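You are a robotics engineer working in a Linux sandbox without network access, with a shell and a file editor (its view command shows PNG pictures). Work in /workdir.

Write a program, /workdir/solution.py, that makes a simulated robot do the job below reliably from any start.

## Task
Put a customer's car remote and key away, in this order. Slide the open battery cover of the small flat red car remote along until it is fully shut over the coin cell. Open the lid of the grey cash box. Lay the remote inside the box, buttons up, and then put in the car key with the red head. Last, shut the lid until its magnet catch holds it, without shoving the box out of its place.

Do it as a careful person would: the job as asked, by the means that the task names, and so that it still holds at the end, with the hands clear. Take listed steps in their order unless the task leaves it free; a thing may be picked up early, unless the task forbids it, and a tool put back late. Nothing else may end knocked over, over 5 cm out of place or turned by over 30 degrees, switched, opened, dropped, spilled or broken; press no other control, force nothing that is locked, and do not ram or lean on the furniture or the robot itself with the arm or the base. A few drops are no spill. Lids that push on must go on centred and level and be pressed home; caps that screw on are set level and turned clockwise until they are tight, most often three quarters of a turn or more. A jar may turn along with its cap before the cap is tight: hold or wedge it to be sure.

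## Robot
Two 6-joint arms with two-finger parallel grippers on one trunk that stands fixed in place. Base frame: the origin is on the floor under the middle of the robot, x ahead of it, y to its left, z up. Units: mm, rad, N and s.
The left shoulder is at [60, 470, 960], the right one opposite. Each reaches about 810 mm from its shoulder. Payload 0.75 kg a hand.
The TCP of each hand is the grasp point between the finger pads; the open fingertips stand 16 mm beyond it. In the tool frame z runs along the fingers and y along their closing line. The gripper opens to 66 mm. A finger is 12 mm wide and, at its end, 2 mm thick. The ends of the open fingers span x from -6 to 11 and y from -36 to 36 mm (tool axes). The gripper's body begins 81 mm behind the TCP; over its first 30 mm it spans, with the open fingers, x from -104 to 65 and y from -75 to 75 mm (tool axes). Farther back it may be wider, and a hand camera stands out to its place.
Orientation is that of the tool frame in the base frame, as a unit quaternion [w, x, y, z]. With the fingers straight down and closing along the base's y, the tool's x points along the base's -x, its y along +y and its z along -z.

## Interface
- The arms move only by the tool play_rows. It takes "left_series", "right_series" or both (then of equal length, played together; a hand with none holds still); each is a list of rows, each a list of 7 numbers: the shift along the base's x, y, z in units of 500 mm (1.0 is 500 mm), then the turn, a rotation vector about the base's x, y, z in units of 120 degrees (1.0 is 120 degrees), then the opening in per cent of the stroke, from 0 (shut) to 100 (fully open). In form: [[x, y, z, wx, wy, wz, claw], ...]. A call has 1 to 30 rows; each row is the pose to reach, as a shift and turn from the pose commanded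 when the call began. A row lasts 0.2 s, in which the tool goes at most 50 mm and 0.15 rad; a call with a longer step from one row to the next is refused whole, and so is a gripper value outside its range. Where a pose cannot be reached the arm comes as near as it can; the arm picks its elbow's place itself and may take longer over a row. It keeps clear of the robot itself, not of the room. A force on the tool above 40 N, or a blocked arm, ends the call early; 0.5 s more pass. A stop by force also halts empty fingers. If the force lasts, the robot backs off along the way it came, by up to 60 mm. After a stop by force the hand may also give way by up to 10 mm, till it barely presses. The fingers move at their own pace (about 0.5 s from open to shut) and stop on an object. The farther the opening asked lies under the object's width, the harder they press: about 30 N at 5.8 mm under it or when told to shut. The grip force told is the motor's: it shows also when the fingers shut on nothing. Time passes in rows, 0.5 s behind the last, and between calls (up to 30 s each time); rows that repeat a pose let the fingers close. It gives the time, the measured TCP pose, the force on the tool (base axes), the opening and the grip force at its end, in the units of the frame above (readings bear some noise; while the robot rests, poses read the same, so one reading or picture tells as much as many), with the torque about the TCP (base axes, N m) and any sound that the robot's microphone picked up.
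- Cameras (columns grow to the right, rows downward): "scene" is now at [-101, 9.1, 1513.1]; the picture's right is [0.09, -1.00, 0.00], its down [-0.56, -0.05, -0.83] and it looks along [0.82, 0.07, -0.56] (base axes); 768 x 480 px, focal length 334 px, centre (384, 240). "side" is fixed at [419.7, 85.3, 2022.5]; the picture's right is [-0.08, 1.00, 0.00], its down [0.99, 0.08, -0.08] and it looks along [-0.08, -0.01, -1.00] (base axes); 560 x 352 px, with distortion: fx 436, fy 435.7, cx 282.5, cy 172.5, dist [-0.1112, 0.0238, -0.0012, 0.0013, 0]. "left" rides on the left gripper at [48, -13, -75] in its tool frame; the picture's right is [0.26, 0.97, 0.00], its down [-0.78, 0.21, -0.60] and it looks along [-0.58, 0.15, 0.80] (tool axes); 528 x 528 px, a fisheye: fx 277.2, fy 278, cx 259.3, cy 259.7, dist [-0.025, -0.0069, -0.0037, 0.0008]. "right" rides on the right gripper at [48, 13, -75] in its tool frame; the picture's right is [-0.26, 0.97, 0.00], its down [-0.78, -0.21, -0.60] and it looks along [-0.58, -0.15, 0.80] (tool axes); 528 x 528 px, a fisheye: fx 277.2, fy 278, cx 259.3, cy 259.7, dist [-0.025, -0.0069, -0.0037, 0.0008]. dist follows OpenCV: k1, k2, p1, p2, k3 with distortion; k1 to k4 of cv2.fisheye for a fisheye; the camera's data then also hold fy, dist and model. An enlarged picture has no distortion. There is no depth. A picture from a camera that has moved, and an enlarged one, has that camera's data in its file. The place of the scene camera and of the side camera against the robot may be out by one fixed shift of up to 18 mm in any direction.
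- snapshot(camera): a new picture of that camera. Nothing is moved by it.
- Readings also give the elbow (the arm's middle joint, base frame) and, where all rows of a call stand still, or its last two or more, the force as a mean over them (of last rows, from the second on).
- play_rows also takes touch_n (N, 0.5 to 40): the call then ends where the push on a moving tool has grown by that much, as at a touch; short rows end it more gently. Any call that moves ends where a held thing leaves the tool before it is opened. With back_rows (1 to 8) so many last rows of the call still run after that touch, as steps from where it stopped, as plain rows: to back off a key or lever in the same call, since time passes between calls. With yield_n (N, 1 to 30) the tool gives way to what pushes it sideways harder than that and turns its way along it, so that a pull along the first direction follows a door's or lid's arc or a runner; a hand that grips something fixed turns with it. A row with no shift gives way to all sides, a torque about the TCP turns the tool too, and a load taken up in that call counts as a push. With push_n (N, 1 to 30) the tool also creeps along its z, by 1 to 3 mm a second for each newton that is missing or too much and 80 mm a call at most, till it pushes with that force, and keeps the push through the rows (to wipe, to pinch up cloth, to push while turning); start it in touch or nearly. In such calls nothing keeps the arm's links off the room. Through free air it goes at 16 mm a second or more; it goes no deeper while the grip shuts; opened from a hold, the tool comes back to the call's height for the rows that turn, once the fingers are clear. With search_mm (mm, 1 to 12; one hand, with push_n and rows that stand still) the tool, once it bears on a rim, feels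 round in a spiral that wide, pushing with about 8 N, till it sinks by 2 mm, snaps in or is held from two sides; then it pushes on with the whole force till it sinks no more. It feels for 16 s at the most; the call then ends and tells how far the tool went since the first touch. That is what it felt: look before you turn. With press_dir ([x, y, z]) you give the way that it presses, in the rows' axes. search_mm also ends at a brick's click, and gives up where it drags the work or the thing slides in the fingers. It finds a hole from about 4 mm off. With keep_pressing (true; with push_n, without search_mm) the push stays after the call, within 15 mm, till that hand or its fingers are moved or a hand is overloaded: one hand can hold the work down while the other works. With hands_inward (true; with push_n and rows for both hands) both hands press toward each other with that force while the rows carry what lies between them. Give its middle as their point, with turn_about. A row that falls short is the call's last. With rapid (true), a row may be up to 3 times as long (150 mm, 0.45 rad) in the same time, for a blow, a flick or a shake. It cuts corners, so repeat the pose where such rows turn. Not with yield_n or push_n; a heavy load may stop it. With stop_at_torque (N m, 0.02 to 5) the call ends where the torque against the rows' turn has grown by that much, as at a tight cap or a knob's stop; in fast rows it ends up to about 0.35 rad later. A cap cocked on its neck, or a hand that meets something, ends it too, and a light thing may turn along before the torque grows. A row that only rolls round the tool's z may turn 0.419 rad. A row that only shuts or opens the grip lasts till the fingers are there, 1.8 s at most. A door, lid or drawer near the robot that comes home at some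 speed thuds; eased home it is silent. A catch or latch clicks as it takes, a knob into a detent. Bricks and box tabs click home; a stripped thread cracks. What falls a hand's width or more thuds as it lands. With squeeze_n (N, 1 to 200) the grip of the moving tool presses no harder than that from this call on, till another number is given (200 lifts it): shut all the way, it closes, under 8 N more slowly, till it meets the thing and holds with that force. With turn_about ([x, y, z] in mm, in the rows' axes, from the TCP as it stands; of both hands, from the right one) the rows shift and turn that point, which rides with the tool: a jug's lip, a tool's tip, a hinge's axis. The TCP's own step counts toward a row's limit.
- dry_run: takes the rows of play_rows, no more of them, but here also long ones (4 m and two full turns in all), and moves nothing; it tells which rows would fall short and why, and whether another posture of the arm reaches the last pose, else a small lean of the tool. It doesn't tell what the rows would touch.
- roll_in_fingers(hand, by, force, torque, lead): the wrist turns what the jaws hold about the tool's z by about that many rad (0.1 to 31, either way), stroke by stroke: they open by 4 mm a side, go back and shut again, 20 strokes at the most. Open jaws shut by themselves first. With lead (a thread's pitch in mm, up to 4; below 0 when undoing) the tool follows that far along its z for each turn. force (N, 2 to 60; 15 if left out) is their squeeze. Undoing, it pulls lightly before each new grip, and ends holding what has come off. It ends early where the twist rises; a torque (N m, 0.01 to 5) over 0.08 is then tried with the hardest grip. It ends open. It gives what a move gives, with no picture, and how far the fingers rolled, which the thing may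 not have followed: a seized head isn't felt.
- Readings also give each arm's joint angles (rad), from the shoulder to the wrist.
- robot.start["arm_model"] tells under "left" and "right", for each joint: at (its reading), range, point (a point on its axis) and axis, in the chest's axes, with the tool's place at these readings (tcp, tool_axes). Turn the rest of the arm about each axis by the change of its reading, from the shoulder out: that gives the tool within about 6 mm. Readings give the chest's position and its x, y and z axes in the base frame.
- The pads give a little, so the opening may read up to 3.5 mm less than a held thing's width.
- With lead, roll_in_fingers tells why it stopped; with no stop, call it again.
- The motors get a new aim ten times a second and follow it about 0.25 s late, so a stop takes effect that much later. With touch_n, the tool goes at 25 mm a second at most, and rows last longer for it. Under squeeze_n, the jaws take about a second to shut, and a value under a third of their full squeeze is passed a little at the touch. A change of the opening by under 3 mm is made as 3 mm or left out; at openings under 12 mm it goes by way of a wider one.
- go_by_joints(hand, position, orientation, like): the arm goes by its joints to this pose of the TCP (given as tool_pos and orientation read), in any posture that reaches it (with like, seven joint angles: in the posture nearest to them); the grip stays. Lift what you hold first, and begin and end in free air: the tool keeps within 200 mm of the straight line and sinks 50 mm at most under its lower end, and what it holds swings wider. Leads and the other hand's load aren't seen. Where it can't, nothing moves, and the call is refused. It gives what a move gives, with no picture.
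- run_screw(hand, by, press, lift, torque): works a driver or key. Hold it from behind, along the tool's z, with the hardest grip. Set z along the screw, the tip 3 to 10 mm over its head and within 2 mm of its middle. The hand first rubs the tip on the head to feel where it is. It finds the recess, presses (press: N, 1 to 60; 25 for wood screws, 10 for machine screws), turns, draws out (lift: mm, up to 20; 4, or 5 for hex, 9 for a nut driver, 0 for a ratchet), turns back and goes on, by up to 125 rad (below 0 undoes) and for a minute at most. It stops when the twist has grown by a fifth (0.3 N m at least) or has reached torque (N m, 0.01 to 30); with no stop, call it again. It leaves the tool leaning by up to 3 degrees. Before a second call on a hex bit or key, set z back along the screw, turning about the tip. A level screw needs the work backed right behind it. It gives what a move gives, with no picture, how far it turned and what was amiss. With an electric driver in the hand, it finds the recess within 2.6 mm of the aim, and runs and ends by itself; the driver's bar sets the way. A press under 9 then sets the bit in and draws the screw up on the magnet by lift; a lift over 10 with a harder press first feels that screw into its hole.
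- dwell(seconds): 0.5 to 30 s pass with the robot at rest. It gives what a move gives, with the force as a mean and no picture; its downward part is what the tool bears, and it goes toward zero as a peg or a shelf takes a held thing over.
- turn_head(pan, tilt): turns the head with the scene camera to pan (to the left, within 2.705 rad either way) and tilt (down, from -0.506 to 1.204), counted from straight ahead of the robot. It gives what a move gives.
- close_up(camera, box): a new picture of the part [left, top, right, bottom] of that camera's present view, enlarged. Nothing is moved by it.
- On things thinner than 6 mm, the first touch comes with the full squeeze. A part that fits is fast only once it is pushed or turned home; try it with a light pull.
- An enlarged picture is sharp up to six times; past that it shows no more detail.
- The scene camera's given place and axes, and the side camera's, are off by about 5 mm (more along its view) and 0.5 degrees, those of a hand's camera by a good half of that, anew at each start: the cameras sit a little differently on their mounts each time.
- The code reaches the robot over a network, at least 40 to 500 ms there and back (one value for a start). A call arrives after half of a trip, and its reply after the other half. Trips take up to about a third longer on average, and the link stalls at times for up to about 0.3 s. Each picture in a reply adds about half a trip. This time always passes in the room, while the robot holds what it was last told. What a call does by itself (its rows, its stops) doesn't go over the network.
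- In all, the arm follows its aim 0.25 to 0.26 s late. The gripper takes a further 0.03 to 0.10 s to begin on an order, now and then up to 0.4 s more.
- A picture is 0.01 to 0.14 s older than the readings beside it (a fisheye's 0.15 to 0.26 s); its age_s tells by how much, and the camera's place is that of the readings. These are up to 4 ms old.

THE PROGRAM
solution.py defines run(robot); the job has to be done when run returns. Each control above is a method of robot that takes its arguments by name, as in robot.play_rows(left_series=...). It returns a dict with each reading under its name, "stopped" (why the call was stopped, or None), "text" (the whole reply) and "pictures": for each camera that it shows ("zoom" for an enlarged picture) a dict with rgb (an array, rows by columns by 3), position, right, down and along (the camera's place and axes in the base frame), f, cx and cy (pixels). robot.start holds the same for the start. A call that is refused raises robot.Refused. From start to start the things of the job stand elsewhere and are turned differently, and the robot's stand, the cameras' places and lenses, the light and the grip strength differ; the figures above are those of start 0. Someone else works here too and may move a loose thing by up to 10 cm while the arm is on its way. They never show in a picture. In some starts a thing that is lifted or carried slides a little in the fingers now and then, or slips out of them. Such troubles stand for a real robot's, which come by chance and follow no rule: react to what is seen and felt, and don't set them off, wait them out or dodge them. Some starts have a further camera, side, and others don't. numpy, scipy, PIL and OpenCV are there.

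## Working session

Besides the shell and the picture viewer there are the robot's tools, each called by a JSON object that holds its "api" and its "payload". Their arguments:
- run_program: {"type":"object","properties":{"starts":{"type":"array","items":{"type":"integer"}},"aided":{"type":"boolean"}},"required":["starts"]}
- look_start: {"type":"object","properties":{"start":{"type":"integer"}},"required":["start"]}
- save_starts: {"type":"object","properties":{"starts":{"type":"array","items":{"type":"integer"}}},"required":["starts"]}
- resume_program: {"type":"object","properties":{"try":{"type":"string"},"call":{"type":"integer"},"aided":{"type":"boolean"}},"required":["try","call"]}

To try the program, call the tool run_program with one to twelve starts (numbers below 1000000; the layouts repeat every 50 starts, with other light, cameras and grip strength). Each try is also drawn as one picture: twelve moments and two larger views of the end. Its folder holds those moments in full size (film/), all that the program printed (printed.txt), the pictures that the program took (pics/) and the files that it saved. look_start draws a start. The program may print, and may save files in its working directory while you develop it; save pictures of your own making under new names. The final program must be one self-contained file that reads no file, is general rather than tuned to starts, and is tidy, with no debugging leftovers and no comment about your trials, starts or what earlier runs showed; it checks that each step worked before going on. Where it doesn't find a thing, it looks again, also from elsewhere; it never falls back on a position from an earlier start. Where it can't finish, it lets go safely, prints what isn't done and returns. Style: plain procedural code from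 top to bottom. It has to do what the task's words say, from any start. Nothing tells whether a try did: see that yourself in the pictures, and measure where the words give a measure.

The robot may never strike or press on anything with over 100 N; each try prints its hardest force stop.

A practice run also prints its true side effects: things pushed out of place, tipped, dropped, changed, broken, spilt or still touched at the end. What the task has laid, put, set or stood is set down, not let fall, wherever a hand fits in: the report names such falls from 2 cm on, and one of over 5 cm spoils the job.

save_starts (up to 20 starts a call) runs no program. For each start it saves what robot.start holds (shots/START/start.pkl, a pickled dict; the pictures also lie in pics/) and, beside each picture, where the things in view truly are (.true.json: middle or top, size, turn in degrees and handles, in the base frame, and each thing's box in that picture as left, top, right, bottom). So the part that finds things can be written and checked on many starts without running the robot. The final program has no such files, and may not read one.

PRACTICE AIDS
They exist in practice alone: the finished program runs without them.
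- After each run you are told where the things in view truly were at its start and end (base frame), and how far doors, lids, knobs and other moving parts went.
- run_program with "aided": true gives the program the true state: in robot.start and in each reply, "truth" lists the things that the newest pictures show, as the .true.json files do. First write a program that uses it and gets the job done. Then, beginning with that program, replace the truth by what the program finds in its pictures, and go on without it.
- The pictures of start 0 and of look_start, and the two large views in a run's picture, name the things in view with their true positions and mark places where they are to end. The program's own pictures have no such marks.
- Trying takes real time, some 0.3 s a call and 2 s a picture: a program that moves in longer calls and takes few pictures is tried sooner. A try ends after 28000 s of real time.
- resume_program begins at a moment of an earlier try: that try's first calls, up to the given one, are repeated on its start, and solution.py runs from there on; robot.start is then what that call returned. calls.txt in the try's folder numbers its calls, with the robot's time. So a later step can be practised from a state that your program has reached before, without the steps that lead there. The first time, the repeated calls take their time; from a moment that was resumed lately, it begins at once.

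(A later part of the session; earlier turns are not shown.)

```bash
cd /workdir; grep -l rapid dev/*.py runs/*/solution.py; for r in 015 016 017 018 019 020 021 022 023 024 025; do echo "== $r"; head -c 700 runs/${r}_*/printed.txt; echo; done; grep -n "" runs/028_start9/calls.txt | sed -n 38,56p | cut -c1-200
```

```text
dev/e11.py
dev/exp.py
runs/018_start6/solution.py
runs/019_start4/solution.py
runs/020_start6/solution.py
runs/021_start6/solution.py
runs/022_start6/solution.py
runs/023_start6/solution.py
runs/024_start6/solution.py
runs/025_start6/solution.py
== 015
tips left [ 1.44  1.11 21.42] 0.9523809523809523
tips right [-0.43  1.55 15.05] 0.9642857142857143
1 [-1.03  0.56  1.79  1.91  0.76 -0.78]
-1 [-1.03  0.56  1.79  1.91  0.76  2.36]
 left t 3.6 p [ 350.9  102.1 1048.3] err [ 1.4  2.1 -1.7] [0.2 0.5 0.7] F [-0.7, -0.1, 4.9] w 66.0 None
          5.2 e [ 0.2 -1.3 -6.4] [ 0.4  0.8 -0.1] F [ 0 -3  4] w 40.0 0.0 
   trim [-1.1 -1.   2.2] [ -2. -13.   4.   5.   9.  -1.] [-4. -3.  2.  6.  4. -3.]
   trim [ 2.  -0.6  3.7] [ 4.  3. -2. -6. -4.  3.] [  3.  -2. -10.  -8.   1.   6.]
   trim [ 0.9 -0.4  1. ] [-3.  2. 10.  8. -1. -6.] [ 1.  1. -3.  3.  1. -0.]
         10.7 e [-0.6  0.3 -0.4] [ 0.1 -0.2  0.1] F [-7  9  4] w 40.0 0.0 
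in       12.3 e [-0.1 -
== 016
tips left [ 1.44  1.11 21.42] 0.9523809523809523
tips right [-0.43  1.55 15.05] 0.9642857142857143
1 [-1.03  0.56  1.79  1.91  0.76 -0.78]
-1 [-1.03  0.56  1.79  1.91  0.76  2.36]
 left t 3.6 p [ 350.7  101.9 1048.6] err [ 1.2  1.9 -1.4] [0.2 0.4 0.8] F [-0.6, -0.6, 5.0] w 66.0 None
          5.2 e [ 0.3 -0.9 -6.1] [0.3 0.7 0.1] F [-1 -2  5] w 40.0 0.0 
   trim [ 0.  -0.2  2.1] [ -1. -13.   5.   7.   6.  -1.] [-2. -2. -4. -7.  4. 14.]
   trim [ 0.4 -0.8  1. ] [  2.   2.   4.   7.  -4. -14.] [ 3. -2.  3. 15. -5.  0.]
   trim [ 0.4 -2.8  2.6] [ -3.   2.  -3. -15.   5.  -0.] [ -1.  -1. -12. -10.  -4.   6.]
         10.8 e [-0.7  0.4 -1.2] [-0.1  0.   0.1] F [-8 10  3] w 40.0 0.0 
in       12.9 
== 017
tips left [ 1.44  1.11 21.42] 0.9523809523809523
tips right [-0.43  1.55 15.05] 0.9642857142857143
[-0.53  0.32  2.01 -2.13  0.24 -1.25]
a box [526.29  68.16 871.87] [-4.59  4.45 -0.18] 0.48 tip in box [-159.52 -127.18  131.57]
          6.2 e [ 1.3 -5.2 -0.5] [-0.1 -0.1 -0.5] F [-10   4   3] w 54.0 0.1 
b box [527.14  64.31 876.9 ] [-6.85  3.04 -0.17] 0.31 tip in box [-122.82  -95.75   68.91]
          8.6 e [-0.4  1.7  1.2] [ 0.2 -0.2  0.2] F [-12   6   6] w 54.2 0.3 
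c box [532.9   65.44 877.69] [-6.21  2.17 -0.11] 0.42 tip in box [-114.55  -80.02   49.96]
in w 54.2 0.3 F [-12.   6.   6.] tq [ 0.25 -0.12  0.11] lag [ -7.  -4.  14.   2. -12.  -0.] lid -0.0 [523.0, 79.0, 956.0]
pinch w 25.6
== 018
tips left [ 1.44  1.11 21.42] 0.9523809523809523
tips right [-0.43  1.55 15.05] 0.9642857142857143
a box [522.3  76.3 874.5] [-1.1 -0.9  1. ] 0.9 tip in box [  -5.5 -142.4  113.1]
p box [525.7  85.5 878.2] [-2.1 -0.7  1. ] 0.83 tip in box [  9.4 -84.6  26.4]
   contact [  9.4 -81.8  30.5]
p box [524.9  86.8 878.2] [-1.9 -0.8  1. ] 0.85 tip in box [ 26.6 -82.3  25.2]
   contact [ 26.6 -79.5  29.3]
p box [525.3  84.7 877.9] [-2.1 -0.9  1. ] 0.9 tip in box [ 22.3 -82.9  11.2]
   contact [ 22.3 -80.   15.3]
p box [524.6  86.  877.4] [-1.7 -0.4  1. ] 0.95 tip in box [ 53.7 -84.8  43. ]
   contact [ 53.7 -81.9  47.1]
p box [524.1  87.3 878.4] [-2.5 -0.   1. ] 0.9 tip in box [ 53.  -83.3  54.7]
   
== 019
tips left [ 1.74 -1.86 18.99] 1.0
tips right [ 2.43  0.09 17.61] 0.9642857142857143
a box [412.3  12.3 880.2] [-0.9 -3.7  0.1] 0.88 tip in box [   1.  -137.2  110. ]
o box [411.7   9.7 878.7] [-1.5 -4.   0.1] 0.84 tip in box [  0.1 -98.6  24.9]
p box [411.8  11.  879.3] [-1.7 -4.   0.1] 0.81 tip in box [ -0.1 -83.3  32.3]
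p box [411.5  11.1 878.8] [-1.7 -4.1  0.1] 0.79 tip in box [ -0.9 -83.1  33.1]
p box [412.   12.2 879.3] [-1.7 -4.2  0.1] 0.79 tip in box [ -3.4 -83.9  32.6]
o box [411.4  12.1 878.1] [-1.8 -4.1  0. ] 0.82 tip in box [ -22.9 -101.4   30.2]
p box [408.2  14.1 878.3] [-1.9 -4.3  0. ] 0.76 tip in box [-22.  -83.4  31.8]
p box [408.3  15.5 878.5] [-1.8 -4.3  0.1] 0.75 tip in bo
== 020
tips left [ 1.44  1.11 21.42] 0.9523809523809523
tips right [-0.43  1.55 15.05] 0.9642857142857143
a box [523.9  76.5 878. ] [-1.8  3.9  0.6] 0.77 tip in box [-193.2  -37.   118.8]
b box [527.   79.3 880.1] [-2.7  4.5 -1. ] 0.51 tip in box [-156.8  -33.3   65.5]
                                                                                                                                                                                                                                                                                                                                                                                                                                                     
== 021
tips left [ 1.44  1.11 21.42] 0.9523809523809523
tips right [-0.43  1.55 15.05] 0.9642857142857143
a box [522.1  75.2 875.7] [-0.7  3.3  2.3] 0.79 tip in box [-177.8  -55.7  129. ]
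b box [520.1  77.7 877. ] [-0.4  2.7  2.3] 0.79 tip in box [-145.1  -47.3   55.9]
                                                                                                                                                                                                                                                                                                                                                                                                                                                     
== 022
tips left [ 1.44  1.11 21.42] 0.9523809523809523
tips right [-0.43  1.55 15.05] 0.9642857142857143
a box [521.1  74.6 874.2] [-0.8  3.5  2.4] 0.76 tip in box [-178.5  -57.8  133. ]
b box [520.3  80.6 880.2] [0.2 3.1 0.9] 0.78 tip in box [-137.3  -53.2   51.6]
held [-124.1  -56.4   35.6] [-0.  1.  6.]
a box [517.2  81.1 880.1] [ 0.4 -0.8 -0.6] 0.99 tip in box [   6.4 -146.9  121.2]
b box [517.5  77.5 879.8] [ 0.8 -3.2 -0.6] 0.7 tip in box [  -5.9 -103.5   69. ]
                                                                                                                                                                                                                                           
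== 023
tips left [ 1.44  1.11 21.42] 0.9523809523809523
tips right [-0.43  1.55 15.05] 0.9642857142857143
y [-0.36  0.49  1.26 -0.48  1.24 -0.24]
a box [523.5  71.4 872.5] [-0.3  2.4  2.8] 0.73 tip in box [-172.7  -56.9  131.2]
b box [520.9  81.  878. ] [0.4 2.5 2.7] 0.66 tip in box [-134.  -47.   56.]
-x [-0.4   0.51  1.21 -0.37  1.29  1.25]
a box [520.8  74.2 877.2] [0.8 1.7 2. ] 0.86 tip in box [-163.7  -52.4  122. ]
b box [521.3  75.4 876.8] [0.3 2.5 2.7] 0.87 tip in box [-139.4  -49.8   70.1]
+x [-0.48  0.56  1.1  -0.19  1.39 -2.04]
a box [517.5  72.6 872.5] [-0.4  0.7  3.7] 0.85 tip in box [-157.4  -49.3  131.9]
b box [517.8  71.2 871.5] [-1.2  0.5  3.1] 0.9 tip in box [-140.6  -50.6   71.7]

== 024
tips left [ 1.44  1.11 21.42] 0.9523809523809523
tips right [-0.43  1.55 15.05] 0.9642857142857143
a box [515.   82.  869.1] [-0.6 -0.6  3.7] 0.87 tip in box [-161.6  -48.5  134.8]
b box [513.1  84.1 864.8] [ 0.9 -1.2  2.8] 0.9 tip in box [-135.8  -47.6   66.8]
held [-119.6  -45.1   60.8] [-3.  5. 21.]
held [-120.2  -45.7   61.2] [-11. -15.  17.]
a box [517.6  78.5 879. ] [ 0.5 -0.7 -0.3] 0.97 tip in box [   6.3 -145.7  121.5]
b box [519.1  72.3 879.8] [ 0.9 -3.9 -0.4] 0.77 tip in box [  -9.6 -105.2   66.3]
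                                                                                                                                                                                           
== 025
tips left [ 1.44  1.11 21.42] 0.9523809523809523
tips right [-0.43  1.55 15.05] 0.9642857142857143
[0.468, -0.026, 0.0, 1.868, 1.817, 0.829, -1.381] [-0.47  0.17  1.67 -1.82  0.83  1.38]
[0.469, -0.019, 0.0, 1.871, 1.824, 0.827, 0.183] [-0.47  0.18  1.68 -1.82  0.83 -0.19]
[0.89, 0.099, 0.0, 1.51, 2.161, -1.246, -1.92] [-0.89  0.3   1.31  0.98  1.25 -1.22]

38:38 68.8 s play_rows
39:39 70.6 s play_rows
40:40 72.0 s play_rows
41:41 76.9 s play_rows
42:42 77.0 s snapshot
43:43 77.3 s close_up
44:44 77.5 s snapshot
45:45 77.8 s close_up
46:46 83.9 s play_rows
47:47 86.9 s play_rows
48:48 87.0 s snapshot
49:49 88.8 s play_rows
50:50 88.9 s snapshot
51:51 91.6 s play_rows
52:52 96.4 s play_rows
53:53 98.4 s play_rows
54:54 98.5 s snapshot
55:55 100.1 s play_rows
56:56 101.9 s play_rows
```

```bash
cd /workdir; for i in 9 10 11 12 13 14 15 16; do echo "== e$i"; cat dev/e$i.py | cut -c1-200; done | head -230
```

```text
== e9
def run(robot):
    init(robot); lag_init(); T=truth()
    for g in SH: find_tips(robot.start['pictures'][g],robot.start,g)
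    S['r']=robot.turn_head(pan=0.1,tilt=0.8)
    B,ex,ey,H=box_truth(); ez=A(0,0,1); W=lambda x,y,z:B+x*ex+y*ey+z*ez
    h='left'; g='right'
    t=np.radians(20); a=np.radians(15)
    z=np.cos(t)*(np.cos(a)*ey+np.sin(a)*ex)-np.sin(t)*ez
    best=None
    for s in (1,-1):
        R=frame(z,s*ez); q=ik(h,W(-20,-84,60),R); print(s,q)
        if best is None or abs(q[5])<best[0]: best=(abs(q[5]),R)
    R=best[1]; up=R[:,1]*np.sign(R[2,1])
    r=robot.go_by_joints(hand=h,position=list(W(-20,-170,170)),orientation=R_quat(R)); S['r']=r; S['cmd'][h]=[W(-20,-170,170),R,100]; brief(h)
    low=W(-20,-85,50)
    mv(h,low+20*up-40*z,R,c=60); trim(h); snap(h,'a')
    mv(h,low+20*up-10*z,speed=6); snap(h,'b')
    for d in (6,10,14,18):
        mv(h,low+20*up+d*z+2*ez,speed=3,free=False,tag='in'); lidstate('in')
        if (box_truth()[0]-B)@ey>0.9: break
    snap(h,'c'); B,ex,ey,H=box_truth()
    relax(h,None,0,hold=5); print(S['r'][h+'_width'],S['r'][h+'_grip_force'],tip(h)-B); snap(h,'d'); lidstate('grip')
    t0=tip(h)
    if S['r'][h+'_width']<3: dump(); return
    for d in (4,8,14):
        mv(h,t0+d*ez,speed=2,press=4*ez-2*ey,tag='up',hold=2); print(S['r'].get(h+'_mean force')); an=lidstate('up%d'%d)
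        if an>2: break
    if an<2:
        mv(h,t0,speed=2,free=False); lidstate('down')
        t=np.radians(30); a=np.radians(-35)
        z2=np.cos(t)*(np.cos(a)*ey+np.sin(a)*ex)-np.sin(t)*ez
        R2=frame(z2,np.cross(z2,ez)); 
        if R2[2,0]>0: R2=frame(z2,-np.cross(z2,ez))
        print(ik(g,W(90,-84,30),R2))
        r=robot.go_by_joints(hand=g,position=list(W(130,-170,150)),orientation=R_quat(R2)); S['r']=r; S['cmd'][g]=[W(130,-170,150),R2,100]; brief(g)
        mv(g,W(70,-95,35),R2,c=0); trim(g)
        mv(g,W(70,-80,33),speed=3,press=5*ey,tag='wall'); lidstate('wall')
        mv(g,W(70,-80,30),speed=2,press=8*ey-4*ez,tag='wall'); lidstate('wall')
        for f in (6,9,12,15):
            mv(h,t0+3*ez,speed=1,press=f*ez-5*ey,tag='up',hold=2); print(S['r'].get(h+'_mean force'),S['r'][g+'_contact_force'],tip(g)-B); an=lidstate('f%d'%f)
            if an>2: break
    if an>2:
        def arc(a): return H+rv(-ex*np.radians(a))@(t0-H)
        for a in (15,30):
            mv(h,arc(a),rv(-ex*np.radians(a*0.7))@R,speed=4,free=False,tag='arc%d'%a,hold=2); print(S['r'].get(h+'_mean force')); lidstate('arc')
    go(h,c=70,hold=4); mv(h,tip(h)-50*pose(S['r'],h)[1][:,2],free=False,hold=6); lidstate('let')
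    dump()
== e10
ez=A(0,0,1)
def see_box(h,t,R,tag,reaches=(20,15,10,6,4,2,1.5,1.5)):
    p=snap(h,tag); clear_view(p,S['r'],h); t,R,q=fit_pose(p,box_model,t,R,reaches)
    print(tag,'box',t,np.degrees(logR(R@Rz(-np.arctan2(R[1,0],R[0,0])))),round(q,2),'tip in box',(tip(h)-t)@R); return t,R
def jump(h,t,R):
    S['r']=S['robot'].go_by_joints(hand=h,position=list(t-R@S['tip'][h]),orientation=R_quat(R)); S['cmd'][h]=[t-R@S['tip'][h],R,S['cmd'][h][2]]
def roll(h,a,**kw):
    p,R,c=S['cmd'][h]; go(h,p,R@Rz(a),**kw)
def state(h,tag):
    r=S['r']; snap('scene',tag); T=truth(); print(tag,'w',r[h+'_width'],r[h+'_grip_force'],'F',np.round(r[h+'_contact_force']),'tq',np.round(A(*r[h+'_wrist_torque'])@pose(r,h)[1],2),'lag',np.round((no
def run(robot):
    init(robot); lag_init(); T=truth()
    for g in SH: find_tips(robot.start['pictures'][g],robot.start,g)
    S['r']=robot.turn_head(pan=0.1,tilt=0.8)
    B,ex,ey,H=box_truth(); Q=np.column_stack([ex,ey,ez]); h='left'; sx=-1
    d=unit(A(-sx,1,0)); t=np.radians(35); z=d*np.cos(t)-ez*np.sin(t); y=unit(A(-sx,-1,0)); y=y*np.cos(.4)+np.sin(.4)*(d*np.sin(t)+ez*np.cos(t))
    Rb=frame(z,y)
    if Rb[2,0]<0: Rb=frame(z,-y)
    sgn=np.sign(np.cross(z,y)[2]); C=A(sx*125,-84,50)+d*15
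    print(ik(h,B+Q@C,Q@Rb))
    jump(h,B+Q@(C-70*z+30*ez),Q@Rb); B,Q=see_box(h,B,Q,'a')
    mv(h,B+Q@(C-30*z),Q@Rb,c=80,speed=10); B,Q=see_box(h,B,Q,'b',(6,4,2,1.5,1.5))
    mv(h,B+Q@C,Q@Rb,speed=5); see_box(h,B,Q,'c',(6,4,2,1.5,1.5)); state(h,'in')
    relax(h,Q@d*5); go(h,c=0,hold=8,squeeze_n=10); state(h,'pinch'); snap(h,'d')
    for i in range(4):
        roll(h,sgn*0.08,hold=3); a=state(h,'roll%d'%i); snap(h,'r%d'%i)
        if a>1 or S['r'][h+'_width']<5: break
    go(h,c=100,hold=3,squeeze_n=200); mv(h,tip(h)-40*Q@z,free=False); state(h,'off')
    dump()
== e11
def run(robot):
    B,Q=begin(robot); h='left'; t=np.radians(35); z=A(0,np.cos(t),-np.sin(t)); Rb=frame(z,A(1,0,0))
    if Rb[2,0]<0: Rb=frame(z,A(-1,0,0))
    lead=5*Rb[:,0]
    jump(h,B+Q@A(0,-140,110),Q@Rb); B,Q=see_box(h,B,Q,'a')
    for x,zz in ((0,30),(25,30),(25,14),(50,47),(50,60),(50,70),(15,60)):
        R=S['E'][h]@Q@Rb
        move(h,[(B+Q@(A(x,-100,zz)-lead),R,0)],speed=15); move(h,[(B+Q@(A(x,-79 if zz<50 else -81,zz)-lead),R,0)],speed=3,free=False)
        B,Q=see_box(h,B,Q,'p',(6,4,2,1.5,1.5),True); print('   contact',np.round((tip(h)-B)@Q+lead,1))
        move(h,[(tip(h)-15*Q[:,1],R,0)],speed=15)
    t=np.radians(17); z=A(0,np.cos(t),-np.sin(t)); Rb=frame(z,ez)
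    if abs(ik(h,B,Q@Rb)[5])>1.6: Rb=frame(z,-ez)
    up=Rb[:,1]*np.sign(Rb[2,1])
    mv(h,B+Q@A(0,-130,110),Q@Rb,c=100); mv(h,B+Q@(A(22,-110,45)+33*up),Q@Rb); B,Q=see_box(h,B,Q,'b',(10,6,4,2,1.5,1.5))
    for amp in (35,50,70,90):
        R=S['E'][h]@Q@Rb
        mv(h,B+Q@(A(22,-95,35)+33*up),R,speed=8); mv(h,B+Q@(A(22,-84.5,35)+33*up),R,speed=4); B,Q=see_box(h,B,Q,'c',(6,4,2,1.5,1.5),True); print('  low tip',(tip(h)-B)@Q-33*up)
        t0=tip(h); rapid(h,[Q@A(0,2,amp),Q@A(0,2,40)]); print(tip(h)-t0); a=state(h,'flick%d'%amp)
        if a>1: break
        mv(h,t0,R,speed=4,free=False); B,Q=see_box(h,B,Q,'d',(10,6,4,2,1.5,1.5),True)
    if a>1:
        t1=tip(h); mv(h,t1-8*ez,R,speed=4,free=False); state(h,'lower')
    dump()
== e12
def run(robot):
    B,Q=begin(robot); h='right'; t=np.radians(35); z=A(0,np.cos(t),-np.sin(t)); Rb=frame(z,A(1,0,0))
    if Rb[2,0]<0: Rb=frame(z,A(-1,0,0))
    lead=5*Rb[:,0]; out=[]
    jump(h,B+Q@A(0,-140,110),Q@Rb); B,Q=see_box(h,B,Q,'a')
    for x,zz in ((0,31),(-24,31),(24,12),(-48,47),(48,60),(-48,70),(0,60)):
        R=S['E'][h]@Q@Rb; a=A(x,-100,zz)-lead
        move(h,[(B+Q@a,R,0)],speed=15); B0,Q0=B,Q=see_box(h,B,Q,'o',(10,6,4,2,1.5,1.5),True)
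        for f in (5,8,11):
            move(h,[(B0+Q0@(A(x,-84,zz)-lead),R,0)],speed=4,press=f*Q[:,1])
            B,Q=see_box(h,B,Q,'p',(10,6,4,2,1.5,1.5),True)
            if (B-B0)@Q[:,1]>1.5: break
        out.append((f,np.round((tip(h)-B)@Q+lead,1),np.round((B-B0)@Q,1),np.round(S['r'][h+'_contact_force']@Q)))
        move(h,[(tip(h)-15*Q[:,1],R,0)],speed=15)
    print(' '*1500)
    for o in out: print(*o)
    dump()
== e13
def run(robot):
    B,Q=begin(robot); h='left'; t=np.radians(17); z=A(np.cos(t),0,-np.sin(t)); Rb=frame(z,ez)
    if abs(ik(h,B,Q@Rb)[5])>1.6: Rb=frame(z,-ez)
    out=[]
    jump(h,B+Q@A(-190,-30,120),Q@Rb); B,Q=see_box(h,B,Q,'a'); R=S['E'][h]@Q@Rb
    move(h,[(B+Q@A(-160,-30,75),R,0)],speed=15); B,Q=see_box(h,B,Q,'b',(10,6,4,2,1.5,1.5))
    for zz in (45,58,61,64,68):
        move(h,[(B+Q@A(-140,-30,zz),R,0)],speed=15); snap('scene'); c0=A(*truth()['cash box lid']['centre'])
        for x,f in ((-124,0),(-120,3),(-116,5),(-112,6)):
            move(h,[(B+Q@A(x,-30,zz),R,0)],speed=3,press=f*Q[:,0]); snap('scene'); d=A(*truth()['cash box lid']['centre'])-c0
            out.append((zz,np.round((tip(h)-B-d)@Q,1),np.round(d@Q,1),truth()['cash box lid']['now']))
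            if d@Q[:,0]>1.5: break
        snap(h,'p'); B=B+d
        move(h,[(tip(h)-25*Q[:,0],R,0)],speed=15)
    print(' '*1000)
    for o in out: print(*o)
    dump()
== e14
def run(robot):
    B,Q=begin(robot); h='left'; t=np.radians(48); z=A(np.cos(t),0,-np.sin(t)); Rb=frame(z,ez)
    if abs(ik(h,B,Q@Rb)[5])>1.6: Rb=frame(z,-ez)
    up=Rb[:,1]*np.sign(Rb[2,1]); lead=11.6*up
    out=[]
    jump(h,B+Q@A(-170,-50,130),Q@Rb); B,Q=see_box(h,B,Q,'a'); R=S['E'][h]@Q@Rb
    move(h,[(B+Q@(A(-140,-50,70)-lead),R,30)],speed=15); B,Q=see_box(h,B,Q,'b',(10,6,4,2,1.5,1.5)); R=S['E'][h]@Q@Rb
    snap('scene'); c0=A(*truth()['cash box lid']['centre'])
    def log(tag):
        snap('scene'); d=A(*truth()['cash box lid']['centre'])-c0
        out.append((tag,np.round((tip(h)-B-d)@Q+lead,1),np.round(d@Q,1),np.round(S['r'][h+'_contact_force']@Q),truth()['cash box lid']['now'])); return d
    for x,f in ((-126,0),(-122,2),(-119,3),(-116,4)):
        move(h,[(B+Q@(A(x,-50,66)-lead),R,30)],speed=3,press=f*Q[:,0]); d=log(f'in{x}')
        if d@Q[:,0]>0.9: break
    x=((tip(h)-B)@Q+lead)[0]
    for zz in (62,58,54,50,46,42,38,34):
        move(h,[(B+Q@(A(x,-50,zz)-lead),R,30)],speed=2,press=3*Q[:,0]); d=log(f'z{zz}')
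    snap(h,'p')
    move(h,[(tip(h)-30*R[:,2],R,30)],speed=15)
    print(' '*800)
    for o in out: print(*o)
    dump()
== e15
def hold_down(h,B,Q,y=-50,force=14):
    t=np.radians(78); z=A(np.cos(t),0,-np.sin(t)); Rb=frame(z,A(0,1,0)); c=20
    if Rb[0,0]<0: Rb=frame(z,A(0,-1,0))
    lead=5*Rb[:,0]
    jump(h,B+Q@A(-160,y,130),Q@Rb); B,Q=see_box(h,B,Q,'a'); R=S['E'][h]@Q@Rb
    move(h,[(B+Q@(A(-135,y,68)-lead),R,c)],speed=15); B,Q=see_box(h,B,Q,'b',(10,6,4,2,1.5,1.5)); R=S['E'][h]@Q@Rb
    move(h,[(B+Q@(A(-123,y,63)-lead),R,c)],speed=3,press=1*Q[:,0])
    move(h,[(B+Q@(A(-121,y,46)-lead),R,c)],speed=2,press=2*Q[:,0])
    print('held',np.round((tip(h)-B)@Q+lead,1),np.round(S['r'][h+'_contact_force']@Q))
    move(h,[(None,R,c)],speed=1,press=2*Q[:,0]-force*ez,hold=2)
    print('held',np.round((tip(h)-B)@Q+lead,1),np.round(S['r'][h+'_contact_force']@Q))
    return lambda: np.round((tip(h)-B)@Q+lead,1)
def run(robot):
    B,Q=begin(robot); g='left'; h='right'; out=[]
    t=np.radians(12); a=np.radians(15); z=A(-np.sin(a)*np.cos(t),np.cos(a)*np.cos(t),-np.sin(t)); Rb=frame(z,ez)
    if abs(ik(h,B,Q@Rb)[5])>1.6: Rb=frame(z,-ez)
    up=Rb[:,1]*np.sign(Rb[2,1]); lead=-30*up
    held=hold_down(g,B,Q); snap('scene'); B,ex,ey,H=box_truth(); Q=np.column_stack([ex,ey,ez])
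    jump(h,B+Q@A(0,-150,130),Q@Rb); B,Q=see_box(h,B,Q,'a'); R=S['E'][h]@Q@Rb
    move(h,[(B+Q@(A(0,-110,45)-lead),R,90)],speed=15); B,Q=see_box(h,B,Q,'b',(10,6,4,2,1.5,1.5),True); R=S['E'][h]@Q@Rb
    snap('scene'); c0=A(*truth()['cash box lid']['pivot'])
    def log(tag):
        snap('scene'); d=A(*truth()['cash box lid']['pivot'])-c0; r=S['r']
        out.append((tag,np.round((tip(h)-B)@Q+lead,1),np.round(d@Q),np.round(r[h+'_contact_force']@Q),truth()['cash box lid']['now'],held(),[l for l in r['text'].split('\n') if not l.startswith(('left
    move(h,[(B+Q@(A(0,-82,42)-lead),R,90)],speed=4,press=2*Q[:,1]); log('in'); snap(h,'in')
    for zz in range(50,112,5):
        move(h,[(B+Q@(A(0,-82,zz)-lead),R,90)],speed=3,press=1*Q[:,1]); an=log(f'z{zz}')
        if an>6: break
    snap(h,'up')
    if an>6:
        for an in (15,25,35):
            move(h,[(B+Q@(A(0,86.5,54)+rv(A(-np.radians(an),0,0))@A(0,-163,0)-lead),R,90)],speed=5,free=False); log(f'a{an}')
        snap(h,'up2')
        move(h,[(B+Q@(A(0,86.5,54)+rv(A(-np.radians(20),0,0))@A(0,-163,0)-lead),R,90)],speed=5,free=False,hold=4); log('down')
    print(' '*300)
    for o in out: print(*o)
    dump()
== e16
def run(robot):
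    B,Q=begin(robot); h='left'; out=[]; y=-50
    for name,tilt in (('y',62),('-x',68),('+x',78)):
        t=np.radians(tilt); z=A(np.cos(t),0,-np.sin(t))
        if name=='y':
            Rb=frame(z,ez)
            if abs(ik(h,B,Q@Rb)[5])>1.6: Rb=frame(z,-ez)
            lead=11.6*Rb[:,1]*np.sign(Rb[2,1]); c=30
        else:
            Rb=frame(z,A(0,1,0))
            if (Rb[0,0]>0)!=(name=='+x'): Rb=frame(z,A(0,-1,0))
            lead=5*Rb[:,0]*np.sign(Rb[0,0]); c=20
        print(name,ik(h,B+Q@A(-140,y,120),Q@Rb))
        snap('scene'); B,ex,ey,H=box_truth(); Q=np.column_stack([ex,ey,ez]); S['E']={}
        jump(h,B+Q@A(-160,y,130),Q@Rb); B,Q=see_box(h,B,Q,'a'); R=S['E'][h]@Q@Rb
        move(h,[(B+Q@(A(-135,y,72)-lead),R,c)],speed=15); B,Q=see_box(h,B,Q,'b',(10,6,4,2,1.5,1.5)); R=S['E'][h]@Q@Rb
        snap('scene'); c0=A(*truth()['cash box lid']['centre'])
        def log(tag):
            snap('scene'); d=A(*truth()['cash box lid']['centre'])-c0
            out.append((tag,np.round((tip(h)-B-d)@Q+lead,1),np.round(d@Q)[:2],np.round(S['r'][h+'_contact_force']@Q))); return d
        move(h,[(B+Q@(A(-120,y,66)-lead),R,c)],speed=3,press=2*Q[:,0]); d=log(name)
        x=((tip(h)-B)@Q+lead)[0]
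        for zz,f in ((58,0),(50,0),(50,4),(50,8),(50,14),(50,20)):
            move(h,[(B+Q@(A(x,y,zz)-lead),R,c)],speed=2,press=2.5*Q[:,0]-f*ez,hold=2); d=log(f'f{f}')
            if out[-1][1][2]<44: break
        snap(h,'p')
        move(h,[(tip(h)+20*ez-10*Q[:,0],R,c),(tip(h)+80*ez-30*Q[:,0],R,c)],speed=15,free=False)
    print(' '*500)
    for o in out: print(*o)
    dump()
```

```bash
cd /workdir; for r in 016 017 018 019 022 023 024; do echo "== $r"; tail -n +3 runs/${r}_*/printed.txt | tr -s ' ' | tail -n 22 | cut -c1-170; done
```

```text
== 016
 trim [ 3.2 -3.3 -5.2] [ 11. -13. 13. -16. 6. 15.] [-5. 9. -1. 7. 6. -1.]
 trim [ 3.3 -3.1 -4.1] [ 5. -9. 1. -7. -6. 1.] [-5. 8. 0. -2. 7. -1.]
 trim [ 2.7 -2.8 -4.4] [ 5. -8. -0. 2. -7. 1.] [ -7. 7. 4. -18. -1. 25.]
wall 35.5 e [ 5. -5.5 2. ] [ 0.5 0. -1.6] F [-10 -12 3] w 0.0 18.2 
 wall lid -0.0 [533.0, 81.0, 956.0] 0 [880.0, 933.0] []
wall 37.4 e [ 3.9 -4.6 -7. ] [-0.4 -0.1 -1. ] F [-1 1 4] w 0.0 17.9 
 wall lid -0.0 [535.0, 80.0, 956.0] 0 [880.0, 933.0] []
STOP stopped in row 1 (left hand): the held thing left the tool; the commanded pose is now the measured one
up 38.4 e [ 0.6 4.2 -8.1] [ 0.8 -0.1 0.2] F [-1 -1 -2] w 0.0 16.0 
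None [-0.1, -1.3, 1.1] [-76.17 -74.65 22.71]
 f6 lid -0.0 [535.0, 80.0, 956.0] 0 [880.0, 933.0] ['stopped in row 1 (left hand): the held thing left the tool; the commanded pose is now the measured one']
up 41.7 e [-1.3 -9.9 33.8] [-1.8 -3.8 -1.1] F [ 1 0 -10] w 0.0 15.9 
[0.68, -0.09, -8.77] [0.0, -1.0, 0.0] [-76.05 -74.59 22.79]
 f9 lid -0.0 [535.0, 80.0, 956.0] 0 [880.0, 933.0] []
up 50.5 e [-0.1 -7.7 46.5] [-2.6 -5.1 -1.1] F [-2 0 4] w 0.0 15.3 
[-0.88, -0.49, 3.68] [-0.6, -1.4, -0.7] [-75.95 -74.49 22.99]
 f12 lid -0.0 [535.0, 80.0, 956.0] 0 [880.0, 933.0] []
up 62.5 e [ 1.2 -8.7 55.6] [-3.1 -6.1 -0.9] F [-1 4 5] w 0.0 15.2 
[-0.66, 3.38, 4.51] [-0.5, -0.5, -0.5] [-75.95 -74.49 22.99]
 f15 lid -0.0 [535.0, 80.0, 956.0] 0 [880.0, 933.0] []
 66.6 e [ 0.7 -0.4 11.4] [-0.6 -1.2 -0.4] F [ 8 -13 -3] w 45.6 0.1 
 let lid -0.0 [535.0, 80.0, 956.0] 0 [880.0, 933.0] []
== 017
[-0.53 0.32 2.01 -2.13 0.24 -1.25]
a box [526.29 68.16 871.87] [-4.59 4.45 -0.18] 0.48 tip in box [-159.52 -127.18 131.57]
 6.2 e [ 1.3 -5.2 -0.5] [-0.1 -0.1 -0.5] F [-10 4 3] w 54.0 0.1 
b box [527.14 64.31 876.9 ] [-6.85 3.04 -0.17] 0.31 tip in box [-122.82 -95.75 68.91]
 8.6 e [-0.4 1.7 1.2] [ 0.2 -0.2 0.2] F [-12 6 6] w 54.2 0.3 
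c box [532.9 65.44 877.69] [-6.21 2.17 -0.11] 0.42 tip in box [-114.55 -80.02 49.96]
in w 54.2 0.3 F [-12. 6. 6.] tq [ 0.25 -0.12 0.11] lag [ -7. -4. 14. 2. -12. -0.] lid -0.0 [523.0, 79.0, 956.0]
pinch w 25.6 7.2 F [-2. 4. -0.] tq [-0.17 0.07 0.03] lag [-1. 13. 8. -7. -2. 4.] lid -0.0 [530.0, 75.0, 956.0]
STOP stopped in row 4 (left hand): the held thing left the tool; the commanded pose is now the measured one
roll0 w 0.0 17.3 F [-0. 0. 2.] tq [ 0.36 -0.14 0.1 ] lag [0. 0. 0. 0. 0. 0.] lid -0.0 [534.0, 71.0, 956.0]
 19.0 e [3.3 0.9 8.6] [-0.6 -0.6 0.3] F [13 -6 -6] w 65.6 0.0 
off w 65.6 0.0 F [13. -6. -6.] tq [-0.25 0.04 -0.08] lag [ -1. 18. -11. 10. 6. -15.] lid -0.0 [534.0, 71.0, 956.0]
== 018
c box [531.2 81.1 882.7] [-2.6 -3.6 0.6] 0.59 tip in box [ 18.7 -75.9 68.4]
 low tip [ 18.67 -85.56 36.84]
[ 2.04 -1.62 17.26]
flick50 w 66.0 0.1 F [-1. -2. -9.] lid 0.0 [523.0, 80.0, 956.0] 0 []
 53.1 e [-1.4 -0.5 1.2] [ 0.3 -0.1 0. ] F [1 2 5] w 66.0 0.0 
d box [527.7 84.5 883.9] [-2.3 -5.2 0.6] 0.64 tip in box [ 22.1 -74.1 68.4]
 54.4 e [-1.5 -1.1 1.7] [ 0.4 0.1 -0.1] F [ 3 -1 5] w 66.0 0.1 
 56.0 e [ 0.7 0.5 -0.4] [-0.3 0. 0.2] F [-6 13 3] w 66.0 0.0 
c box [525.7 88.2 884.7] [-2.8 -6.3 0.6] 0.78 tip in box [ 26.9 -71.8 65.3]
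 low tip [ 26.91 -81.43 33.78]
[ 4.5 -1.24 23.14]
flick70 w 66.0 0.0 F [ 2. -6. -5.] lid 0.1 [525.0, 80.0, 959.0] 1 []
 59.1 e [ 0.3 1.3 -0.5] [-0.3 0.1 -0.1] F [ 2 -2 5] w 66.0 0.0 
d box [525.8 87.1 884.5] [-2.8 -6.1 0.6] 0.79 tip in box [ 24.5 -71.6 65.1]
 60.5 e [-0.4 1.6 -1. ] [-0.3 -0. 0.2] F [ 6 -16 -7] w 66.0 0.0 
 61.8 e [0.6 0.3 0.6] [0.1 0.1 0.4] F [-6 12 4] w 66.0 0.0 
c box [525.8 87.8 884.6] [-2.9 -6.2 0.6] 0.77 tip in box [ 22.6 -74.3 67. ]
 low tip [ 22.62 -83.9 35.46]
[ 3.17 -2.43 33.97]
flick90 w 66.0 0.0 F [ 1. -4. -1.] lid 0.1 [526.0, 79.0, 964.0] 5 []
 65.6 e [ 0.4 -0.7 0.5] [-0.2 0. 0. ] F [ 3 -1 5] w 66.0 0.0 
d box [523.5 85.4 884.8] [-2.8 -6.1 0.6] 0.79 tip in box [ 20.2 -71.7 67.3]
== 019
o box [413.1 16.3 878.3] [-2.1 -4.4 0. ] 0.83 tip in box [ -42.8 -104.2 45.6]
p box [413.4 17.1 879.2] [-1.9 -4.7 0.1] 0.83 tip in box [-51.1 -86.4 41.7]
p box [414.7 17.2 880.5] [-1.5 -4.8 0.1] 0.86 tip in box [-52.6 -86.5 41.6]
p box [413.7 17.7 879.1] [-1.9 -4.6 0.1] 0.82 tip in box [-50.4 -85.1 45.9]
o box [414.6 17. 880.4] [-1.4 -4. 0.1] 0.8 tip in box [ 43.7 -105.1 50.6]
p box [413.7 16.8 883. ] [-1.7 -3.9 0.1] 0.77 tip in box [ 45.8 -82.1 56. ]
p box [413.5 16.9 883.1] [-1.9 -3.9 0. ] 0.8 tip in box [ 47.5 -81.1 58.5]
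p box [414. 17.2 882.9] [-1.9 -3.9 0. ] 0.76 tip in box [ 45.9 -80.9 59.4]
o box [414.8 19.1 880.5] [-1.7 -4.1 0.1] 0.86 tip in box [ -46.8 -105. 71.3]
p box [416. 18.5 881.9] [-1.8 -4. 0.1] 0.9 tip in box [-52.5 -84.3 63.9]
p box [415.8 18.4 881.9] [-1.8 -4. 0.1] 0.9 tip in box [-51.9 -83.6 66.7]
p box [416. 18.5 882. ] [-1.8 -4. 0.1] 0.91 tip in box [-53.6 -83.6 67.2]
o box [413.9 18.4 881.1] [-1.4 -4.2 0.1] 0.82 tip in box [ 0.6 -103.1 52.9]
p box [415.7 22.9 881.7] [-1.6 -4.1 0.1] 0.81 tip in box [ -2.5 -90.7 55.8]
 
11 [ -3.4 -81. 36.7] [-0.6 2.5 0.6] [ 1. -1. -3.]
8 [-22. -81.2 36.5] [-4.1 2. 0.3] [-0. 4. 5.]
11 [ 24. -80. 36.4] [0.1 2.7 0.1] [ -5. -13. 19.]
11 [-50.4 -82.2 50. ] [0.1 1.5 0.9] [ 5. 4. -6.]
11 [ 45.9 -78. 63.5] [-0.7 -0. 2.5] [ 7. 10. -5.]
11 [-53.6 -80.7 71.3] [ 1.3 -0.1 1.5] [ 3. 10. -4.]
5 [ -2.5 -87.8 59.9] [0.1 4.8 0.6] [ -5. -16. 3.]
== 022
b box [520.3 80.6 880.2] [0.2 3.1 0.9] 0.78 tip in box [-137.3 -53.2 51.6]
held [-124.1 -56.4 35.6] [-0. 1. 6.]
a box [517.2 81.1 880.1] [ 0.4 -0.8 -0.6] 0.99 tip in box [ 6.4 -146.9 121.2]
b box [517.5 77.5 879.8] [ 0.8 -3.2 -0.6] 0.7 tip in box [ -5.9 -103.5 69. ]
 
in [ 2.1 -80.4 40.2] [0. 0. 0.] [ 20. -10. 5.] -0.0 [-124.5 -56.5 33.7] []
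z46 [ 1.5 -81.4 40.2] [0. 0. 0.] [-2. 3. -5.] -0.0 [-124.6 -56.6 33.4] []
z50 [ 1.1 -80.7 42.6] [0. 0. 0.] [-3. 2. -7.] -0.0 [-124.6 -57. 32.8] []
z54 [ -0. -80.8 42.6] [0. 0. 0.] [-9. 2. -8.] -0.0 [-124.6 -57.1 32.5] []
z58 [ 2.1 -80.6 44.8] [0. 0. 0.] [-7. 5. -8.] -0.0 [-124.7 -57. 32.4] []
z62 [ 0.3 -80.7 48.6] [-0. 1. 0.] [ -8. 1. -10.] -0.0 [-124.7 -57. 32. ] []
z66 [ 1.5 -81. 51.1] [-0. 1. 0.] [-22. 7. -8.] -0.0 [-124.7 -57.4 31.4] []
z70 [ 1.3 -80.8 53.9] [-0. 1. 0.] [-16. 4. -10.] 0.0 [-124.7 -57.4 31. ] []
z74 [ 2.5 -81. 54.5] [-0. 1. 0.] [ 5. -2. -12.] 0.1 [-124.7 -57.4 30.7] []
z78 [ 1.8 -80.2 56.3] [-1. 1. -1.] [ -9. 3. -12.] 0.1 [-124.7 -57.5 30.4] []
z82 [ 2.9 -80.4 55. ] [-0. 1. -1.] [ -5. 4. -14.] 0.1 [-124.8 -57.3 30.2] []
z86 [ 1.8 -80. 59.9] [-0. 2. -1.] [ 0. 0. -14.] 0.1 [-124.9 -57.3 29.8] []
z90 [ 2. -79.7 60.4] [-0. 2. -1.] [-14. 5. -14.] 0.1 [-124.9 -57.3 29.6] []
z94 [ 2. -79.4 63.5] [-0. 2. -1.] [ -3. 4. -15.] 0.1 [-124.7 -57.2 29.2] []
z98 [ 2.4 -79. 65.1] [-0. 2. -1.] [ -5. 2. -17.] 0.1 [-124.7 -57.3 29. ] []
z102 [ 2. -79. 68.] [-0. 2. -1.] [-16. 6. -17.] 0.1 [-124.7 -57.3 28.7] []
z106 [ 1.3 -78.5 72.8] [-0. 2. -2.] [ -5. 3. -17.] 0.1 [-124.7 -57.8 28.7] []
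== 023
a box [517.5 72.6 872.5] [-0.4 0.7 3.7] 0.85 tip in box [-157.4 -49.3 131.9]
b box [517.8 71.2 871.5] [-1.2 0.5 3.1] 0.9 tip in box [-140.6 -50.6 71.7]
 
y [-120.1 -48.3 67.1] [0. 0.] [-1. 4. -6.]
f0 [-121.3 -48.7 60.6] [2. 0.] [-3. 2. 6.]
f0 [-123.3 -49. 51.8] [4. 0.] [-1. 2. 6.]
f4 [-123.1 -49.6 49.3] [4. 0.] [-6. -9. 4.]
f8 [-125. -51.8 46.7] [4. 0.] [3. 6. 2.]
f14 [-125.8 -52.2 41.2] [4. 0.] [ -4. -11. 1.]
-x [-120. -47.5 70.5] [ 2. -0.] [-10. -13. -2.]
f0 [-121.8 -49.5 59.5] [ 4. -0.] [-3. 2. 6.]
f0 [-122.3 -49.7 51.4] [ 7. -0.] [-3. -0. 7.]
f4 [-124.4 -51.6 48.7] [ 7. -0.] [3. 6. 1.]
f8 [-124.3 -51.8 45.1] [ 7. -0.] [ -7. -16. -3.]
f14 [-127.8 -56.4 34.3] [ 7. -0.] [2. 6. 4.]
+x [-122. -47.1 70.2] [ 6. -0.] [-7. -8. 1.]
f0 [-123.8 -49.3 58.9] [ 9. -0.] [-2. 2. 6.]
f0 [-124.8 -48.7 54.4] [11. -0.] [-4. -2. 9.]
f4 [-124.9 -49.1 54.4] [11. -0.] [ 3. 9. 17.]
f8 [-124.9 -49.2 54.4] [11. -0.] [ 1. 5. 19.]
f14 [-125. -49. 54.4] [11. -0.] [-5. -5. 23.]
f20 [-125.1 -49.5 54.4] [11. -0.] [-1. -0. 33.]
== 024
held [-119.6 -45.1 60.8] [-3. 5. 21.]
held [-120.2 -45.7 61.2] [-11. -15. 17.]
a box [517.6 78.5 879. ] [ 0.5 -0.7 -0.3] 0.97 tip in box [ 6.3 -145.7 121.5]
b box [519.1 72.3 879.8] [ 0.9 -3.9 -0.4] 0.77 tip in box [ -9.6 -105.2 66.3]
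 
in [ 2.3 -80.2 40.7] [0. 0. 0.] [ 19. -12. 6.] -0.0 [-120.1 -45.3 61.2] []
z50 [ 1.6 -81.4 40. ] [0. 0. 0.] [ 1. 0. -7.] -0.0 [-120.1 -45.3 61.2] []
z55 [ 2.3 -80.4 42.8] [0. 0. 0.] [-3. -0. -8.] -0.0 [-120. -45.2 61.2] []
z60 [ 1.9 -81.8 47.4] [0. 0. 0.] [ -3. 1. -10.] -0.0 [-119.8 -44.9 61.2] []
z65 [ 2.1 -81.2 50.4] [0. 0. 0.] [ -4. 0. -10.] -0.0 [-119.8 -44.9 61.2] []
z70 [ 1.7 -81.2 53.9] [0. 0. 0.] [ -5. 3. -11.] 0.0 [-119.8 -44.9 61.2] []
z75 [ 2.2 -80.9 54.2] [0. 0. 0.] [-14. 4. -12.] 0.1 [-119.8 -44.8 61.2] []
z80 [ 2.4 -80.9 55.5] [0. 0. 0.] [ -3. 2. -14.] 0.1 [-119.7 -44.8 61.2] []
z85 [ 2.9 -80.7 55.5] [0. 0. 0.] [ -2. 1. -16.] 0.1 [-119.7 -44.8 61.2] []
z90 [ 3.2 -80.4 56.3] [-0. 1. 0.] [-18. 5. -17.] 0.2 [-119.7 -44.7 61.2] []
z95 [ 3.5 -80.3 56.2] [-0. 1. 0.] [ -5. 1. -19.] 0.4 [-119.5 -44.6 61.2] []
z100 [ 3.6 -80.6 56.4] [-0. 1. 0.] [-17. 5. -19.] 0.2 [-119.6 -44.5 61.1] []
z105 [ 2. -79.2 75.3] [-0. 1. 0.] [ -9. 5. -12.] 9.1 [-119.3 -44.3 61.2] []
a15 [ 0.4 -74.7 92.7] [-1. 2. 0.] [ 9. -7. -5.] 12.6 [-119.5 -43.8 61.1] []
a25 [ -2.1 -66.3 104.7] [-4. 7. 0.] [ 6. -7. -10.] 16.9 [-120.1 -42.5 61.1] []
a35 [ -0.1 -52.4 117.2] [-9. 17. 3.] [ 24. -15. -15.] 19.5 [-123.6 -44. 45.8] []
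down [ 1. -67.5 100.5] [-7. 16. 0.] [-19. 9. -3.] -0.0 [-121. -48.5 38.6] []
```

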